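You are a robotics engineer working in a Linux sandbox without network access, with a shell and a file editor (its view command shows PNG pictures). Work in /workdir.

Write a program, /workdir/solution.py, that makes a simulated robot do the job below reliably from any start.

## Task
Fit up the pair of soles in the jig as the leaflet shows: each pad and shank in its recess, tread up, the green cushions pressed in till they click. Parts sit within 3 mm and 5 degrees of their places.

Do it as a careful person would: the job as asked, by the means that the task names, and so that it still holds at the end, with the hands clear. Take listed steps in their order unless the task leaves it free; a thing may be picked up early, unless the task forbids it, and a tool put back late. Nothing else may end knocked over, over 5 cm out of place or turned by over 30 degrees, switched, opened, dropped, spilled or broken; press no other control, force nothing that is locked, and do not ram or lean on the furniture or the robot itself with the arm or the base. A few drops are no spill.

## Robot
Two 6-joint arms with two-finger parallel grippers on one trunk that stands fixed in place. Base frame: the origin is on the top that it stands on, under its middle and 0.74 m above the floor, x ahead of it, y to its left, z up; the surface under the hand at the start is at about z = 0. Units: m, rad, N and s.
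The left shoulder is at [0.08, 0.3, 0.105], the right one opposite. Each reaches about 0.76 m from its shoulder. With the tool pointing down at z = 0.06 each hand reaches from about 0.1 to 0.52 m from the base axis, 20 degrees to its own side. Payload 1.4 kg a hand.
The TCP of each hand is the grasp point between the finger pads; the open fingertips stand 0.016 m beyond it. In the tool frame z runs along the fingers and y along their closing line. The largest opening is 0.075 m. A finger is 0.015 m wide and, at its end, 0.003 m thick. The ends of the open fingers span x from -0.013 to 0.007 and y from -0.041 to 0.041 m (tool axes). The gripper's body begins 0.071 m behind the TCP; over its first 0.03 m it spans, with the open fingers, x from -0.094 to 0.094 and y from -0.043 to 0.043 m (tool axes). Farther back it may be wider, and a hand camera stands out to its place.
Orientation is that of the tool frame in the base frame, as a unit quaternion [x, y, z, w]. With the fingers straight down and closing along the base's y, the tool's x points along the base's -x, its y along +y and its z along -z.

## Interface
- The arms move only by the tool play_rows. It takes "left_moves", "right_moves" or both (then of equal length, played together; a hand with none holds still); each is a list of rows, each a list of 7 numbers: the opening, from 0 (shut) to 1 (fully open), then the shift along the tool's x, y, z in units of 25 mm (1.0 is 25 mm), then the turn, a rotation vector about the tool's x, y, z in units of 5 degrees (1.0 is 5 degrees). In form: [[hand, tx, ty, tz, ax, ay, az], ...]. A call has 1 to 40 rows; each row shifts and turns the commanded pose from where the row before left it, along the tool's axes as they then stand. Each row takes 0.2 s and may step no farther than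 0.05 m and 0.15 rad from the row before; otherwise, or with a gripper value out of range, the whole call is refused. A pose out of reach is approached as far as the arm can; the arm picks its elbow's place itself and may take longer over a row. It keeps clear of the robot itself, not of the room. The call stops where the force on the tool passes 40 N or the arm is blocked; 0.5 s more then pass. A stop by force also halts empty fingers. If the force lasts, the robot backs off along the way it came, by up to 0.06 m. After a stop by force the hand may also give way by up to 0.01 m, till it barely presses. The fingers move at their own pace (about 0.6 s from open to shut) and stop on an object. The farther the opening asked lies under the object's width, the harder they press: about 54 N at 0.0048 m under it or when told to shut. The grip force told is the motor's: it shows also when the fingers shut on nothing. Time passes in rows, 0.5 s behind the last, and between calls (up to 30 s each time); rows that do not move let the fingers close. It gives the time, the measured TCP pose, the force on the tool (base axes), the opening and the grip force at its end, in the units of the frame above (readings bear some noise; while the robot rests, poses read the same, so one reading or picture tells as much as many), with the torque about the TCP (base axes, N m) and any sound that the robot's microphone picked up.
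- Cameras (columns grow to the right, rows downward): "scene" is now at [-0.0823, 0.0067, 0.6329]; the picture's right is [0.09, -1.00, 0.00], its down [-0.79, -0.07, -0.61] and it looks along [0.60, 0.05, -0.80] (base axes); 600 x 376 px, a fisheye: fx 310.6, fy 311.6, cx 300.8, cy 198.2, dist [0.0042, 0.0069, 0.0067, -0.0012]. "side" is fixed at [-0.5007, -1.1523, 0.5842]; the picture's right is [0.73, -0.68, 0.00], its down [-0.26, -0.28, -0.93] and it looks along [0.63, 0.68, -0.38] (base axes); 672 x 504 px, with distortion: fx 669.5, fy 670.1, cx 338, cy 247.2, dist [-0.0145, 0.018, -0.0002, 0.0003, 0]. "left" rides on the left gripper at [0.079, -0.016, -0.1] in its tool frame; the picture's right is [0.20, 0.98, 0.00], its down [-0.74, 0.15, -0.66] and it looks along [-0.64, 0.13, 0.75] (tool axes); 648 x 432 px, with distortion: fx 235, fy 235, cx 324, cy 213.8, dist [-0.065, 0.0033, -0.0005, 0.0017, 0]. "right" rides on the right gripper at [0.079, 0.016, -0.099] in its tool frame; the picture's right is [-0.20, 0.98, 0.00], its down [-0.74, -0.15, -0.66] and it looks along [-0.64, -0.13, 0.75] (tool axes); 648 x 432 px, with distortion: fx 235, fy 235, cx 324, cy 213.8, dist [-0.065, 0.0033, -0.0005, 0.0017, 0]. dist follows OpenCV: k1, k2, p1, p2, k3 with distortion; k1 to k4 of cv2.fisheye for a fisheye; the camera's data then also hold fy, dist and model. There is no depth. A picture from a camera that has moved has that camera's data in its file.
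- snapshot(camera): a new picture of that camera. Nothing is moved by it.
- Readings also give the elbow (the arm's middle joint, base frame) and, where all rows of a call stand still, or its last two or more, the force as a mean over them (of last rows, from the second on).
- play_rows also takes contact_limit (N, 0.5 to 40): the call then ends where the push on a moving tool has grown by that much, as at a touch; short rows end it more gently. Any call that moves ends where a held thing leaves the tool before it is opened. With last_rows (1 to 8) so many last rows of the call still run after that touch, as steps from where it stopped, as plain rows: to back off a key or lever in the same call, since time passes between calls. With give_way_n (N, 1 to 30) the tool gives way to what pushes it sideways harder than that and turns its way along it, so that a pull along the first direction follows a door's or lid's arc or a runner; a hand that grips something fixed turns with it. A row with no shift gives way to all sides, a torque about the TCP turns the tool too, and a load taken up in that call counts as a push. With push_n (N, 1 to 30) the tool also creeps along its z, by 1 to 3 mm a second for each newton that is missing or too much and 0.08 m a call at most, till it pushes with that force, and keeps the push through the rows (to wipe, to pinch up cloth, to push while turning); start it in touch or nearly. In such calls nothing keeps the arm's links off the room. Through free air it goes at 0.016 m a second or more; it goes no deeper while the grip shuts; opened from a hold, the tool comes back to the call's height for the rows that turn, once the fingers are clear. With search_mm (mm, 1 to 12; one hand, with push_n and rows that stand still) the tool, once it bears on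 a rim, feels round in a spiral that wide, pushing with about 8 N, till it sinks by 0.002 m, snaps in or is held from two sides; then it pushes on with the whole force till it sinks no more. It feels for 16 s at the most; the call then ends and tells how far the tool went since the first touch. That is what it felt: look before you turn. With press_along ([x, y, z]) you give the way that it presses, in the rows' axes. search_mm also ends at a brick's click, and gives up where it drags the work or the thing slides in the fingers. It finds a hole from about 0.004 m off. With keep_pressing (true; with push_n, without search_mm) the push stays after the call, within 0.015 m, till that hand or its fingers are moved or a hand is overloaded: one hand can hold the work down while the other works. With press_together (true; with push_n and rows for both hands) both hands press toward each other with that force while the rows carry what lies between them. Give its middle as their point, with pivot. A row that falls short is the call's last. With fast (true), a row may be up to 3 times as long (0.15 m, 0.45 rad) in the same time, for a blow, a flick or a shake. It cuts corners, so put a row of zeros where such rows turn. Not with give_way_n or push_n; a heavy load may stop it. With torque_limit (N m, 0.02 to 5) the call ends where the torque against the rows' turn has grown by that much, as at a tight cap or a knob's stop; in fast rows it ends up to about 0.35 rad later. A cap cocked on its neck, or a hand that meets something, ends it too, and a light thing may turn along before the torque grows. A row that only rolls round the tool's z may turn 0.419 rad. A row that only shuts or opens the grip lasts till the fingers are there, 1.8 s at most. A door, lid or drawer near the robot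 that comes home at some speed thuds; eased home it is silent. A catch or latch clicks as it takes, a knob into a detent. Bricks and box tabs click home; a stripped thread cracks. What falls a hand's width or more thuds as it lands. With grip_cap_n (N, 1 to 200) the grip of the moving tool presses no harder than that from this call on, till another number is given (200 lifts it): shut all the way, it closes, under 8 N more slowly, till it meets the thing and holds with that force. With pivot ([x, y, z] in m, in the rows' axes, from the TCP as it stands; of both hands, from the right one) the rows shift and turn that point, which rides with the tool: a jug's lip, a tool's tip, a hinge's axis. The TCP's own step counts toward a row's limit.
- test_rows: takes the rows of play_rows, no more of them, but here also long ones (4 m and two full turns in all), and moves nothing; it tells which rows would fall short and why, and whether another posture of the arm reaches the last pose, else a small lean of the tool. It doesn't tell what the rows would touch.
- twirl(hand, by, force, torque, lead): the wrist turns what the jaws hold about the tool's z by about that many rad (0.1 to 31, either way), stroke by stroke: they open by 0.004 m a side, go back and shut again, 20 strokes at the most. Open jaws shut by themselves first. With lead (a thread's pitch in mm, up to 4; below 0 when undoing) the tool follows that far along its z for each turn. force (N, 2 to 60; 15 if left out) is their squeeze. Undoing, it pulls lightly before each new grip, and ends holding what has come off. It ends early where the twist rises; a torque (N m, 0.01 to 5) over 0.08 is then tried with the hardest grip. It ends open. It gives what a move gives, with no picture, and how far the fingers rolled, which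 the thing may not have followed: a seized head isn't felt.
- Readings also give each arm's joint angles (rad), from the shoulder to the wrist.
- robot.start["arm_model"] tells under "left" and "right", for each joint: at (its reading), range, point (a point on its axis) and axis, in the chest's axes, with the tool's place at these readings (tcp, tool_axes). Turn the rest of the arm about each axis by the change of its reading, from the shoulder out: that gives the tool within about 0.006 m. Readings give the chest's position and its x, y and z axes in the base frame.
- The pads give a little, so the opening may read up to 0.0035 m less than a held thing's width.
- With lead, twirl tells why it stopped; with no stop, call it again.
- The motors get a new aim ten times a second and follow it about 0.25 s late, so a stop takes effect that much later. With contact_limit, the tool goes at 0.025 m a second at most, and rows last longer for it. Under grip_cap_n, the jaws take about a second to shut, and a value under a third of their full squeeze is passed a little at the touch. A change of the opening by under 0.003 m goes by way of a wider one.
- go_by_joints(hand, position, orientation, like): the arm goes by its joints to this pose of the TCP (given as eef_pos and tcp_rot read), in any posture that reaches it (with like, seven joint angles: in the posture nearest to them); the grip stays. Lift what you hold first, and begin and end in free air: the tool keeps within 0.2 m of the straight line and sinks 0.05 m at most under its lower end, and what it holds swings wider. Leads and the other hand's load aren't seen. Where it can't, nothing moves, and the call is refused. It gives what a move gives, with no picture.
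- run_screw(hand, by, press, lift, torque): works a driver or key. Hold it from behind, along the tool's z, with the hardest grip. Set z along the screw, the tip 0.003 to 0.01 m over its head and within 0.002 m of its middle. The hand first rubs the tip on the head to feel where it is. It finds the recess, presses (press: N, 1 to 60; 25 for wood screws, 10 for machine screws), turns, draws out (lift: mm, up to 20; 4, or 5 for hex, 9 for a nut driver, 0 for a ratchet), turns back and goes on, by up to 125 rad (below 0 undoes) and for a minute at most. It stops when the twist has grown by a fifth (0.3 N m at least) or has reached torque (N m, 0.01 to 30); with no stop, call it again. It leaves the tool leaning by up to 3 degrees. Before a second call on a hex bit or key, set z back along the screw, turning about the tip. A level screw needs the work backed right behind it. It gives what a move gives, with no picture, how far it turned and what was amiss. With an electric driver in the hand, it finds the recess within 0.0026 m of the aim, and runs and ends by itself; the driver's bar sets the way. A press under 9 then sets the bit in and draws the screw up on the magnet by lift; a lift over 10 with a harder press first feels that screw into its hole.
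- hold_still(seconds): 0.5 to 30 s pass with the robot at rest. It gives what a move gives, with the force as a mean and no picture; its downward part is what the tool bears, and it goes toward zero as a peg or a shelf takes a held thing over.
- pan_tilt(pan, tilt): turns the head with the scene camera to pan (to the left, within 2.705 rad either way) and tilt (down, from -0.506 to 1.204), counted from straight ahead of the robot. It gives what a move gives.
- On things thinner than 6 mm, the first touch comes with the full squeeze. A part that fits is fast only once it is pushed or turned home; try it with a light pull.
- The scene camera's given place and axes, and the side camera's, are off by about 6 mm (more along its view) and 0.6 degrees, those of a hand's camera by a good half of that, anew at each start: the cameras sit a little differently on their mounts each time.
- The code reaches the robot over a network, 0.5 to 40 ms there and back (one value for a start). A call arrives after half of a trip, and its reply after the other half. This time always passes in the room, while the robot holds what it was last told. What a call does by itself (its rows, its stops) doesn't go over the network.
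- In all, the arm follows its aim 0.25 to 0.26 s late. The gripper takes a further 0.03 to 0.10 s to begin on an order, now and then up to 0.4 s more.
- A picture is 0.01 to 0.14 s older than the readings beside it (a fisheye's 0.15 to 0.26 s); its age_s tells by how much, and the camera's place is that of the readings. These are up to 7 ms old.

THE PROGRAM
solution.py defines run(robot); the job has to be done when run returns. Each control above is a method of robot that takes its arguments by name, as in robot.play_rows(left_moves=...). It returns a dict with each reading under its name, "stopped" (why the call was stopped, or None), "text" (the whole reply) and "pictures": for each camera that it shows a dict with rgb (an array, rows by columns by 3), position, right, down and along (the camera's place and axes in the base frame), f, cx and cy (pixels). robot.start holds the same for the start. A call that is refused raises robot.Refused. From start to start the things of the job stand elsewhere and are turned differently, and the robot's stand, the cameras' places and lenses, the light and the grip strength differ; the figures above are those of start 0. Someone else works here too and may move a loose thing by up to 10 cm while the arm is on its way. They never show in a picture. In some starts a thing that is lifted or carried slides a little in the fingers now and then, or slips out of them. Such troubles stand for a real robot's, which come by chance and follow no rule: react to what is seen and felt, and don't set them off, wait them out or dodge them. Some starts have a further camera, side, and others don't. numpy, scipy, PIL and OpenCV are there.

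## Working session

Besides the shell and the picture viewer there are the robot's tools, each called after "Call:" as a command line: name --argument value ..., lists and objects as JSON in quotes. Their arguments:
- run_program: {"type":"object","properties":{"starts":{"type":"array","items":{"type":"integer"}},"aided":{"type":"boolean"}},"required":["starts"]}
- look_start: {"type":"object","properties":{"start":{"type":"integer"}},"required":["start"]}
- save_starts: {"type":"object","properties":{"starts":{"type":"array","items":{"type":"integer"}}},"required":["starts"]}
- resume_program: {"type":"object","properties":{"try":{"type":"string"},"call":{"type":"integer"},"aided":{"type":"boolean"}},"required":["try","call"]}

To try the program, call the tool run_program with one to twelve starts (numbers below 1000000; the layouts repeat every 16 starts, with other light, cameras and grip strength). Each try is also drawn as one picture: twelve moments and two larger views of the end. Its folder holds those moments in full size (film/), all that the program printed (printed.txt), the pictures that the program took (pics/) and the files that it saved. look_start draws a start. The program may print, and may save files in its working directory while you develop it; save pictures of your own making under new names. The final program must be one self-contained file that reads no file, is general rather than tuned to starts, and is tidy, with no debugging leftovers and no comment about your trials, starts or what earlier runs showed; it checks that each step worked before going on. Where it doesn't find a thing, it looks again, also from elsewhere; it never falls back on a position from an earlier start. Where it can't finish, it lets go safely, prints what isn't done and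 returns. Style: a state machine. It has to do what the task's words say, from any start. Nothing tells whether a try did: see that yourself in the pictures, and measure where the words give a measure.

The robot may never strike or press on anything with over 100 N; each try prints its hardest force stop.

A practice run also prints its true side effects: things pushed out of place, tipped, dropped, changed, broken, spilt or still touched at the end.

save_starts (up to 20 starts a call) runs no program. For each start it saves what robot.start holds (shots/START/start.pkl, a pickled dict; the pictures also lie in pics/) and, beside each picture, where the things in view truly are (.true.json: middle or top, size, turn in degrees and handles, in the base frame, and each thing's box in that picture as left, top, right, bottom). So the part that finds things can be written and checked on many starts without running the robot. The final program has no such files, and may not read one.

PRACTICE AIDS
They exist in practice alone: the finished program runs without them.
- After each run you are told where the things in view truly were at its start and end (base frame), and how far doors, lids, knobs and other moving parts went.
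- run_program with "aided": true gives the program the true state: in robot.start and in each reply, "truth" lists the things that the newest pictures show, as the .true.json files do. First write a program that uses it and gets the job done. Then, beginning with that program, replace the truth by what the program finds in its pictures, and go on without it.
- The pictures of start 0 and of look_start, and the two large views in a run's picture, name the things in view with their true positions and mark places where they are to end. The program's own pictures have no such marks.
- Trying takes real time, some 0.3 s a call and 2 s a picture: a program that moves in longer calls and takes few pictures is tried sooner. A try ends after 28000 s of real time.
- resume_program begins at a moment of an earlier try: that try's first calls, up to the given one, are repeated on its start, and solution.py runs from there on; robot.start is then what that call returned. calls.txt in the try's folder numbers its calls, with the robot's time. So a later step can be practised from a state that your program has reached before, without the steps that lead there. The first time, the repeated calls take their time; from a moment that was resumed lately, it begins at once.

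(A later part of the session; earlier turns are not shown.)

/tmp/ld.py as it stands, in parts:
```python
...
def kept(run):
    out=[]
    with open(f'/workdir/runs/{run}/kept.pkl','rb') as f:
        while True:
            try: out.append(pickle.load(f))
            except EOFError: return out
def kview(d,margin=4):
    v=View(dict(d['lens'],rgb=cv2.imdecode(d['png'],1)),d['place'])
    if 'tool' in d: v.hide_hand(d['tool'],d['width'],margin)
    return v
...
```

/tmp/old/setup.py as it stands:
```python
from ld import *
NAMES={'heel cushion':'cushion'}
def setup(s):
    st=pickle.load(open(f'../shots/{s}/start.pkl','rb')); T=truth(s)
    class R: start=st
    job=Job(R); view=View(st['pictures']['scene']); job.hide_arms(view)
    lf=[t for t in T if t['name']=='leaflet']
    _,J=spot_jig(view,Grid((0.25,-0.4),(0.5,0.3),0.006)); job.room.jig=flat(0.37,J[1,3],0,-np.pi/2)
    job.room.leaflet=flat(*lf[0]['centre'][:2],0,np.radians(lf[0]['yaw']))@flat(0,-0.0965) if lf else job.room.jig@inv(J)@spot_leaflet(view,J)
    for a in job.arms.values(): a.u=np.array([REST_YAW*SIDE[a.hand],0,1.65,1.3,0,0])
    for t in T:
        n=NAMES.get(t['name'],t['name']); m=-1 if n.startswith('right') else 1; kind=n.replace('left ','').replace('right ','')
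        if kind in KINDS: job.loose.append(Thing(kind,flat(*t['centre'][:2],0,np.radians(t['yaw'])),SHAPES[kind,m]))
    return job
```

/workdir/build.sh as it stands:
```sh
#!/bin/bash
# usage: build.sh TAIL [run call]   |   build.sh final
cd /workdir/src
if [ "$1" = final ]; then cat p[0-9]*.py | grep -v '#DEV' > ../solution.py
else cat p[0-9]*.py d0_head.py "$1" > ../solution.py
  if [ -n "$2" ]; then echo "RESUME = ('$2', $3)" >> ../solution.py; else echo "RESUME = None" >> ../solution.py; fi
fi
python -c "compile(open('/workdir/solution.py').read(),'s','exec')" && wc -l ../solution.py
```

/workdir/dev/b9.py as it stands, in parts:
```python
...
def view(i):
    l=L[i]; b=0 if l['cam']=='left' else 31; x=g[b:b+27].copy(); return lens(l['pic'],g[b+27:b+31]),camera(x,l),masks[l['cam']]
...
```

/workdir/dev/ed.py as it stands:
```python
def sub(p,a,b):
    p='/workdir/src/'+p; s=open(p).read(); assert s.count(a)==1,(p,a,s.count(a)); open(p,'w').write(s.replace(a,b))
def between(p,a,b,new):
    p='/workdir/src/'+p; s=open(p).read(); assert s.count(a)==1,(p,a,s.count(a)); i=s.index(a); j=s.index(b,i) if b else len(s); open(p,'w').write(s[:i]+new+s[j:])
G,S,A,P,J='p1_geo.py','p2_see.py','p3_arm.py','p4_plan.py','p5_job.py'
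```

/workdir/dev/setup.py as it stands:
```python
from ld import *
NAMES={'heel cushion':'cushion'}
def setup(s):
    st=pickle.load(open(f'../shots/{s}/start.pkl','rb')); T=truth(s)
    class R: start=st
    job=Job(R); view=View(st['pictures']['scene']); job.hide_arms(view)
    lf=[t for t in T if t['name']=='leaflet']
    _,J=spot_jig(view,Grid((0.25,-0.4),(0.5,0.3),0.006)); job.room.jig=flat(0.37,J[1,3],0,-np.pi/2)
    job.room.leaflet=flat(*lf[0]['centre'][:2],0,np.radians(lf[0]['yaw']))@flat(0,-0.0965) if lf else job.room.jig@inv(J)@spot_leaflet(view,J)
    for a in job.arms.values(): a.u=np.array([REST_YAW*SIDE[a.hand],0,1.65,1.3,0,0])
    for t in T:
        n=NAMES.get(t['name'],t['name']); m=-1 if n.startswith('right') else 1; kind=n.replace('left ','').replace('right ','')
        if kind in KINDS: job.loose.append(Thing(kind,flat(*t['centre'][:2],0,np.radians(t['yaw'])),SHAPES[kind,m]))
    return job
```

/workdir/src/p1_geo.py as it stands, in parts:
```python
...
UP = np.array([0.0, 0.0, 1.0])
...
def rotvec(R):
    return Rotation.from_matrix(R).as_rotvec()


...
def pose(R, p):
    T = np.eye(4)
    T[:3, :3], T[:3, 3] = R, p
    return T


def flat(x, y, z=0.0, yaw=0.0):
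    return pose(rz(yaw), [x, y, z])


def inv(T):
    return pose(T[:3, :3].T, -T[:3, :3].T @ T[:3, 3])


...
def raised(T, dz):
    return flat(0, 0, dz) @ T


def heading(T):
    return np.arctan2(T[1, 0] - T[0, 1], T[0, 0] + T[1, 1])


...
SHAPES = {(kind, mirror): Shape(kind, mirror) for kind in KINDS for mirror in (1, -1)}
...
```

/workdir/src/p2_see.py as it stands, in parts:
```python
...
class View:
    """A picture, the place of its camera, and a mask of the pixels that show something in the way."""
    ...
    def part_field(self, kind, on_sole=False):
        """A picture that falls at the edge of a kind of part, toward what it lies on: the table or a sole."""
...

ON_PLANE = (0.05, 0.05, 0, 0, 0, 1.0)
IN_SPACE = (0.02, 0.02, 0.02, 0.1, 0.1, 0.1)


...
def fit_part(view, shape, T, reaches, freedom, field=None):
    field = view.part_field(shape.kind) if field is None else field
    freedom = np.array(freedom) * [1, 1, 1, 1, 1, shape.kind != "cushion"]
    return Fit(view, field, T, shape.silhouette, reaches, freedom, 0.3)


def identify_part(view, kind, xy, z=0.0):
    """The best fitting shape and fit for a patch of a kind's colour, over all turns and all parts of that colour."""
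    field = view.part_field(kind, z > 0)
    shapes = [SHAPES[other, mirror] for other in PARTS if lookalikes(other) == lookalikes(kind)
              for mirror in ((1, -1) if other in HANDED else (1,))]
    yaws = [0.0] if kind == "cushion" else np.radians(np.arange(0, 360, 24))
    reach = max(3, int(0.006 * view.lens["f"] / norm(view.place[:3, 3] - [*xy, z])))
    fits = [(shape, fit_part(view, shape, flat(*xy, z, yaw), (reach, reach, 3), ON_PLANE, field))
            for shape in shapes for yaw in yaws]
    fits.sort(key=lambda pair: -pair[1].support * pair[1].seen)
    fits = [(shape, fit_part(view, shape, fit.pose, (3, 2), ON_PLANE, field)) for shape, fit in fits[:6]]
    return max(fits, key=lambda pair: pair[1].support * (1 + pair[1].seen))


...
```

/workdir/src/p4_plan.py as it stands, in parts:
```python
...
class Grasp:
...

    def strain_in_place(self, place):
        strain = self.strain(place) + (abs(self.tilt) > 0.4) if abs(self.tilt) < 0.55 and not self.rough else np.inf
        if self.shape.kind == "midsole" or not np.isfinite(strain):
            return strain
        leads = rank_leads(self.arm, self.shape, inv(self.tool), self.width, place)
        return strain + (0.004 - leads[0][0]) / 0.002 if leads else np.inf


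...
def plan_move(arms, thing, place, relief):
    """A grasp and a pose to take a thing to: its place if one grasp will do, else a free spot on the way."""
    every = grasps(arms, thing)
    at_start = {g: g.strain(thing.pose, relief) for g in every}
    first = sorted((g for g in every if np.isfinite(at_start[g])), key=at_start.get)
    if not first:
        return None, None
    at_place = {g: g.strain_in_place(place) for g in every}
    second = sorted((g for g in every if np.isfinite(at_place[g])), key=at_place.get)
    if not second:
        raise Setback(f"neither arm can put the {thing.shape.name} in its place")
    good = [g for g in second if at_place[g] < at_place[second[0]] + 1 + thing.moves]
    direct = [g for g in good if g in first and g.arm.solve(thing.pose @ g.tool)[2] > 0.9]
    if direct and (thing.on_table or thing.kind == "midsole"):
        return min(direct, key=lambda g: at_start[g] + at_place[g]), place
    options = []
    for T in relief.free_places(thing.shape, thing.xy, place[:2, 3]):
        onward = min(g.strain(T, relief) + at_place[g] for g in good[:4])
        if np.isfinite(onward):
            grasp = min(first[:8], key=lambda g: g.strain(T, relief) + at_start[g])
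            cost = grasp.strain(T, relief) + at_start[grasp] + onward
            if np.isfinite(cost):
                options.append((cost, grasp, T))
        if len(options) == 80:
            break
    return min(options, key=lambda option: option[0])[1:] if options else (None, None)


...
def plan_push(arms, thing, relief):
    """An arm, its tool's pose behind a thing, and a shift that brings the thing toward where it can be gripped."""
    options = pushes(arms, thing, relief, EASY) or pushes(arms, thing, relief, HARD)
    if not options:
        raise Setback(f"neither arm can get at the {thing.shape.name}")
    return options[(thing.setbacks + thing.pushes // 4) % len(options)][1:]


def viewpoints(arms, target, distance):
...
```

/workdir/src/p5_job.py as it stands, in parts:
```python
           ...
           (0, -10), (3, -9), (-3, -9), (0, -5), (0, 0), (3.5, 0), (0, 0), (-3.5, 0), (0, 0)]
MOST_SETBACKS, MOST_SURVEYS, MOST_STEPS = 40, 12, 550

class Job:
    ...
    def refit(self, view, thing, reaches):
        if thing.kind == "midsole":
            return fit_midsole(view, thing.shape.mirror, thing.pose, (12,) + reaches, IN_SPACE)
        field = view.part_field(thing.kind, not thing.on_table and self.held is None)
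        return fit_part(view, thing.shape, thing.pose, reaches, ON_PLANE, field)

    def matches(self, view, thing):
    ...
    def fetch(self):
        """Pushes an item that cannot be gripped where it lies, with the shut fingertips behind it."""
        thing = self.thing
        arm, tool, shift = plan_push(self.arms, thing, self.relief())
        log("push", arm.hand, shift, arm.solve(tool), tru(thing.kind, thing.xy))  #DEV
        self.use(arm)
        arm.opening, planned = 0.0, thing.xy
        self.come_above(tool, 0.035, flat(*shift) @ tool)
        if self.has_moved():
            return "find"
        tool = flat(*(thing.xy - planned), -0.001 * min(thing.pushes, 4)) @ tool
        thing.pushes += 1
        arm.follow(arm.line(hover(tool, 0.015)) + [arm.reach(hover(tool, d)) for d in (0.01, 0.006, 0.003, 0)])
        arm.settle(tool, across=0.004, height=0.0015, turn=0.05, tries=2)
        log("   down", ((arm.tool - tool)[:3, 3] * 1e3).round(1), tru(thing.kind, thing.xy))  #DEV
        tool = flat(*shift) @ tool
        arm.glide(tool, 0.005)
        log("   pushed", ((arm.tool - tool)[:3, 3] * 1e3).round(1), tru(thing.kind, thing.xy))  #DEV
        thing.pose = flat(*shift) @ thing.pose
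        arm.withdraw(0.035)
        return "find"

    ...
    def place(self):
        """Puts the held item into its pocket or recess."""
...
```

```bash
cd /workdir/dev; cat > p60.py <<'E'
from ed import *
sub(S,'''ON_PLANE = (0.05, 0.05, 0, 0, 0, 1.0)
''','''ON_PLANE = (0.05, 0.05, 0, 0, 0, 1.0)
NEAR_TABLE = (0.05, 0.05, 0.002, 0, 0, 1.0)
''')
sub(S,'''def identify_part(''','''def fit_on_table(view, shape, T, reaches):
    """Fits a part that lies on the table; from low down, its pose may come out a little above or below that.

    In such a view a small error in the camera's height shifts the part a long way, so its size in the picture has to
    tell its distance. A cushion is too small and round for that.
    """
    field = view.part_field(shape.kind)
    fit = fit_part(view, shape, flat(*T[:2, 3], 0, heading(T)), reaches, ON_PLANE, field)
    if view.place[2, 3] > 0.112 or shape.kind == "cushion":
        return fit
    free = fit_part(view, shape, fit.pose, (4, 3, 2, 2), NEAR_TABLE, field)
    return free if free.support > fit.support and abs(free.pose[2, 3]) < 0.0058 else fit


def identify_part(''')
sub(J,'''        field = view.part_field(thing.kind, not thing.on_table and self.held is None)
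        return fit_part(view, thing.shape, thing.pose, reaches, ON_PLANE, field)
''','''        if thing.on_table and self.held is None:
            return fit_on_table(view, thing.shape, thing.pose, reaches)
        field = view.part_field(thing.kind, self.held is None)
        return fit_part(view, thing.shape, thing.pose, reaches, ON_PLANE, field)
''')
sub(J,"arm.opening, planned = 0.0, thing.xy","arm.opening, planned = 0.0, thing.pose[:3, 3]")
sub(J,"tool = flat(*(thing.xy - planned), -0.001 * min(thing.pushes, 4)) @ tool","tool = flat(*(thing.pose[:3, 3] - planned - 0.001 * min(thing.pushes, 4) * UP)) @ tool")
sub(J,"MOST_STEPS = 40, 12, 550","MOST_STEPS = 55, 12, 650")
sub(P,'''    return min(options, key=lambda option: option[0])[1:] if options else (None, None)
''','''    if not options:
        return None, None
    _, grasp, T = min(options, key=lambda option: option[0])
    return grasp.for_carrying(), T
''')
sub(P,'''    def strain_in_place(self, place):''','''    def for_carrying(self):
        """Lowers slanting fingers, which touch a part with a corner only, where it need not dip into a recess."""
        if self.tilt < -0.4 and self.shape.kind != "midsole":
            self.tool = raised(self.tool, -0.002)
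        return self

    def strain_in_place(self, place):''')
E
python p60.py; cat > w57.py <<'E'
from ld import *
import json
D=pickle.load(open('z1.pkl','rb'))+pickle.load(open('z2.pkl','rb'))
import collections
C=collections.defaultdict(list)
for d in D: C[d['state'],None if d['tilt'] is None else round(np.degrees(d['tilt']))].append(d['eye'][2])
for k in sorted(C,key=str): print(k,len(C[k]),np.round([min(C[k]),np.median(C[k]),max(C[k])],3))
last=None
for d in D:
    if d['eye'][2]<0.112 and (d['state']=='fetch' or d['sa']<0.75):
        if last!=d['run']: K=kept(d['run']); last=d['run']
        v=kview(K[d['pic']]); kind=d['kind']
        f=max((fit_on_table(v,SHAPES[kind,m],d['before'],(8,6,4,2,2)) for m in (1,-1)),key=lambda f:f.support)
        print(d['run'],d['pic'],d['state'],kind,'%.2f -> %.2f'%(d['sa'],f.support),(f.pose-d['a'])[:3,3]*1000)
# the flung toe pad, with the camera where the program believed it at worst
sh=SHAPES['toe pad',-1]; Tt=flat(0.636,0.183,0,np.radians(-73))
d=json.load(open('../runs/040_start234/pics/780_left.json')); d['rgb']=cv2.imread('../runs/040_start234/pics/780_left.png')[...,::-1].copy()
for dz in (-0.006,-0.005,-0.004,-0.0025,0,0.003,0.005):
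    v=View(d); v.place=pose(v.place[:3,:3],[0.5244,0.2744,0.0826+dz])
    a=fit_part(v,sh,Tt,(8,6,4,2,2),ON_PLANE); f=fit_on_table(v,sh,Tt,(8,6,4,2,2))
    print(dz,'plane',round(a.support,2),(a.pose-Tt)[:3,3]*1000,'free',round(f.support,2),(f.pose-Tt)[:3,3]*1000-[0,0,1000*dz])
E
python w57.py
```

```text
('fetch', None) 58 [0.083 0.135 0.18 ]
('pick', -10) 65 [0.134 0.141 0.147]
('pick', -20) 75 [0.116 0.123 0.136]
('pick', -30) 38 [0.097 0.103 0.109]
('pick', -36) 11 [0.085 0.091 0.097]
('pick', -42) 14 [0.068 0.075 0.081]
('pick', 0) 388 [0.145 0.154 0.169]
('pick', 10) 25 [0.157 0.169 0.175]
('pick', 20) 12 [0.17  0.177 0.183]
('pick', 30) 11 [0.173 0.184 0.191]
036_start212 124 fetch inner pad 0.80 -> 0.84 [-0.6771 -0.4384  0.876 ]
036_start212 130 pick inner pad 0.58 -> 0.95 [-2.2864  3.8329  2.4384]
036_start212 132 pick inner pad 0.71 -> 0.96 [-1.6881  2.615   1.6479]
036_start212 144 pick inner pad 0.66 -> 0.95 [-1.9315  3.383   2.4718]
036_start212 146 pick inner pad 0.65 -> 0.95 [-2.1159  3.4878  2.2079]
036_start212 152 pick inner pad 0.72 -> 0.95 [-2.0499  1.7334  2.4422]
036_start214 122 fetch heel pad 0.72 -> 0.82 [ 0.9127  0.4533 -1.3329]
036_start214 124 fetch heel pad 0.77 -> 0.83 [ 0.6711  0.3746 -1.0886]
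036_start220 52 fetch shank 0.72 -> 0.75 [-0.7784 -0.1446  0.7374]
030_start84 113 fetch inner pad 0.83 -> 0.86 [ 0.7417  0.3312 -0.8178]
030_start87 107 pick toe pad 0.74 -> 0.83 [ 0.7573 -2.2773 -1.7848]
032_start116 113 fetch inner pad 0.81 -> 0.82 [ 0.4215  0.1555 -0.4571]
032_start116 115 fetch inner pad 0.84 -> 0.84 [ 0. -0. -0.]
032_start124 51 fetch shank 0.73 -> 0.74 [-0.2122 -0.1073  0.2139]
032_start124 53 fetch shank 0.88 -> 0.89 [-0.5623 -0.2286  0.663 ]
031_start100 102 fetch inner pad 0.78 -> 0.83 [ 1.183   0.4158 -1.2132]
031_start102 62 fetch cushion 0.51 -> 0.51 [-0.0123  0.002  -0.    ]
031_start102 64 fetch cushion 0.70 -> 0.70 [-0. -0. -0.]
031_start102 70 pick cushion 0.61 -> 0.61 [0. 0. 0.]
031_start102 80 pick cushion 0.75 -> 0.75 [-0.0059  0.0003 -0.    ]
031_start104 67 pick cushion 0.73 -> 0.74 [-0.0215  0.005  -0.    ]
031_start108 51 fetch shank 0.71 -> 0.88 [ 1.8535  0.4451 -1.8777]
031_start108 64 pick cushion 0.70 -> 0.70 [ 0. -0. -0.]
-0.006 plane 0.5 [-14.3222   4.0489   0.    ] free 0.55 [-11.9625   1.9155   3.2166]
-0.005 plane 0.52 [-13.4793   3.3049   0.    ] free 0.58 [-10.3098   0.3954   1.2831]
-0.004 plane 0.53 [-12.6316   2.5384   0.    ] free 0.53 [-12.6316   2.5384   4.    ]
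-0.0025 plane 0.55 [-11.3413   1.3736   0.    ] free 0.55 [-11.3413   1.3736   2.5   ]
0 plane 0.61 [-9.2328 -0.5272  0.    ] free 0.78 [-5.4088 -3.5804 -4.7985]
0.003 plane 0.7 [-6.8443 -2.4298  0.    ] free 0.78 [-5.1818 -3.7787 -5.0485]
0.005 plane 0.78 [-5.2249 -3.7401  0.    ] free 0.79 [-5.061  -3.8848 -5.176 ]
```

```bash
cd /workdir/dev; cat > w58.py <<'E'
from ld import *
import json
for n,sh,Tt in (('040_start234/pics/780_left',SHAPES['toe pad',-1],flat(0.636,0.183,0,np.radians(-73))),('040_start235/pics/616_left',SHAPES['outer pad',1],flat(0.598,0.269,0,np.radians(126)))):
    d=json.load(open(f'../runs/{n}.json')); d['rgb']=cv2.imread(f'../runs/{n}.png')[...,::-1].copy()
    v=View(d); field=v.part_field(sh.kind)
    best=max((fit_part(v,sh,flat(*s)@Tt,(12,8,6,4,2,2),(0.02,0.02,0.02,0.03,0.03,0.1),field) for s in itertools.product((-0.008,0,0.008),(-0.008,0,0.008),(-0.012,-0.006,0,0.006))),key=lambda f:f.support)
    cam=Tt@inv(best.pose)@v.place; print(n,'turn of camera',np.degrees(rotvec(cam[:3,:3]@v.place[:3,:3].T)))
    for dz in (-0.006,-0.005,-0.004,-0.0025,0,0.003,0.005):
        v=View(d,raised(cam,dz))
        a=fit_part(v,sh,Tt,(8,6,4,2,2),ON_PLANE); f=fit_on_table(v,sh,Tt,(8,6,4,2,2))
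        print(dz,'plane',round(a.support,2),(a.pose-Tt)[:3,3]*1000-[0,0,1000*dz],'free',round(f.support,2),(f.pose-Tt)[:3,3]*1000-[0,0,1000*dz])
E
python w58.py
```

```text
040_start234/pics/780_left turn of camera [ 0.1457 -2.5679  1.446 ]
-0.006 plane 0.55 [-5.6665  4.459   6.    ] free 0.85 [-0.6947  0.5381  0.7328]
-0.005 plane 0.58 [-4.7138  3.6813  5.    ] free 0.85 [-0.6135  0.4757  0.6492]
-0.004 plane 0.62 [-3.7846  2.9134  4.    ] free 0.86 [-0.5542  0.4291  0.5898]
-0.0025 plane 0.72 [-2.3892  1.8025  2.5   ] free 0.85 [-0.4419  0.3395  0.4732]
0 plane 0.85 [ 0.0121 -0.0122 -0.    ] free 0.85 [ 0.0121 -0.0122 -0.    ]
0.003 plane 0.76 [ 2.8647 -2.1952 -3.    ] free 0.84 [ 0.5668 -0.4356 -0.5942]
0.005 plane 0.65 [ 4.7147 -3.6387 -5.    ] free 0.83 [ 0.9255 -0.7093 -0.9647]
040_start235/pics/616_left turn of camera [-0.561   1.6805 -1.1892]
-0.006 plane 0.36 [-3.3778  7.3968  6.    ] free 0.87 [-0.2051  0.4255  0.3588]
-0.005 plane 0.41 [-3.2761  5.9556  5.    ] free 0.88 [-0.158   0.3379  0.2837]
-0.004 plane 0.5 [-2.9238  4.531   4.    ] free 0.88 [-0.1252  0.2662  0.224 ]
-0.0025 plane 0.65 [-1.7316  2.9364  2.5   ] free 0.88 [-0.0888  0.1723  0.1487]
0 plane 0.88 [ 0.0004 -0.0021  0.    ] free 0.88 [ 0.0065 -0.0142 -0.0098]
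0.003 plane 0.68 [ 1.9576 -3.2669 -3.    ] free 0.88 [ 0.1439 -0.2622 -0.2228]
0.005 plane 0.6 [ 2.3874 -6.2025 -5.    ] free 0.87 [ 0.2639 -0.4561 -0.3981]
```

```bash
cd /workdir/dev; python w51.py | sed -n 1,7p; cd ..; ./build.sh final; cp solution.py solution_045.py; awk 'length>120' solution.py | wc -l; diff solution_040.py solution.py
```

```text
[0.636 0.183 0.   ] -73.0
left -36.0 True 0.035 3.17 [ 0.3754  0.8738 -0.122   0.2839] [0.636  0.1845 0.0206]
left -42.0 False 0.0342 2.92 [ 0.4633  0.8105 -0.1778  0.3111] [0.6374 0.1864 0.02  ]
left -42.0 True 0.035 3.53 [ 0.3685  0.8578 -0.1415  0.3293] [0.6356 0.185  0.02  ]
plan right toe pad ('left', np.float64(-42.0), False, array([0.42, 0.12]))
-42.0 False [0.42 0.12 0.  ] [ 0.4633  0.8105 -0.1778  0.3111]
shank 0 27.0 [(-9, -5, 3.0, 3.6), (4, 0, 5.8, 5.1), (4, 0, 5.8, 5.1)]
2162 ../solution.py
0
524a525
> NEAR_TABLE = (0.05, 0.05, 0.002, 0, 0, 1.0)
653a655,668
> def fit_on_table(view, shape, T, reaches):
>     """Fits a part that lies on the table; from low down, its pose may come out a little above or below that.
> 
>     In such a view a small error in the camera's height shifts the part a long way, so its size in the picture has to
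>     tell its distance. A cushion is too small and round for that.
>     """
>     field = view.part_field(shape.kind)
>     fit = fit_part(view, shape, flat(*T[:2, 3], 0, heading(T)), reaches, ON_PLANE, field)
>     if view.place[2, 3] > 0.112 or shape.kind == "cushion":
>         return fit
>     free = fit_part(view, shape, fit.pose, (4, 3, 2, 2), NEAR_TABLE, field)
>     return free if free.support > fit.support and abs(free.pose[2, 3]) < 0.0058 else fit
> 
> 
1340a1356,1361
>     def for_carrying(self):
>         """Lowers slanting fingers, which touch a part with a corner only, where it need not dip into a recess."""
>         if self.tilt < -0.4 and self.shape.kind != "midsole":
>             self.tool = raised(self.tool, -0.002)
>         return self
> 
1404c1425,1428
<     return min(options, key=lambda option: option[0])[1:] if options else (None, None)
---
>     if not options:
>         return None, None
>     _, grasp, T = min(options, key=lambda option: option[0])
>     return grasp.for_carrying(), T
1506c1530
< MOST_SETBACKS, MOST_SURVEYS, MOST_STEPS = 40, 12, 550
---
> MOST_SETBACKS, MOST_SURVEYS, MOST_STEPS = 55, 12, 650
1660c1684,1686
<         field = view.part_field(thing.kind, not thing.on_table and self.held is None)
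---
>         if thing.on_table and self.held is None:
>             return fit_on_table(view, thing.shape, thing.pose, reaches)
>         field = view.part_field(thing.kind, self.held is None)
1971c1997
<         arm.opening, planned = 0.0, thing.xy
---
>         arm.opening, planned = 0.0, thing.pose[:3, 3]
1975c2001
<         tool = flat(*(thing.xy - planned), -0.001 * min(thing.pushes, 4)) @ tool
---
>         tool = flat(*(thing.pose[:3, 3] - planned - 0.001 * min(thing.pushes, 4) * UP)) @ tool
```

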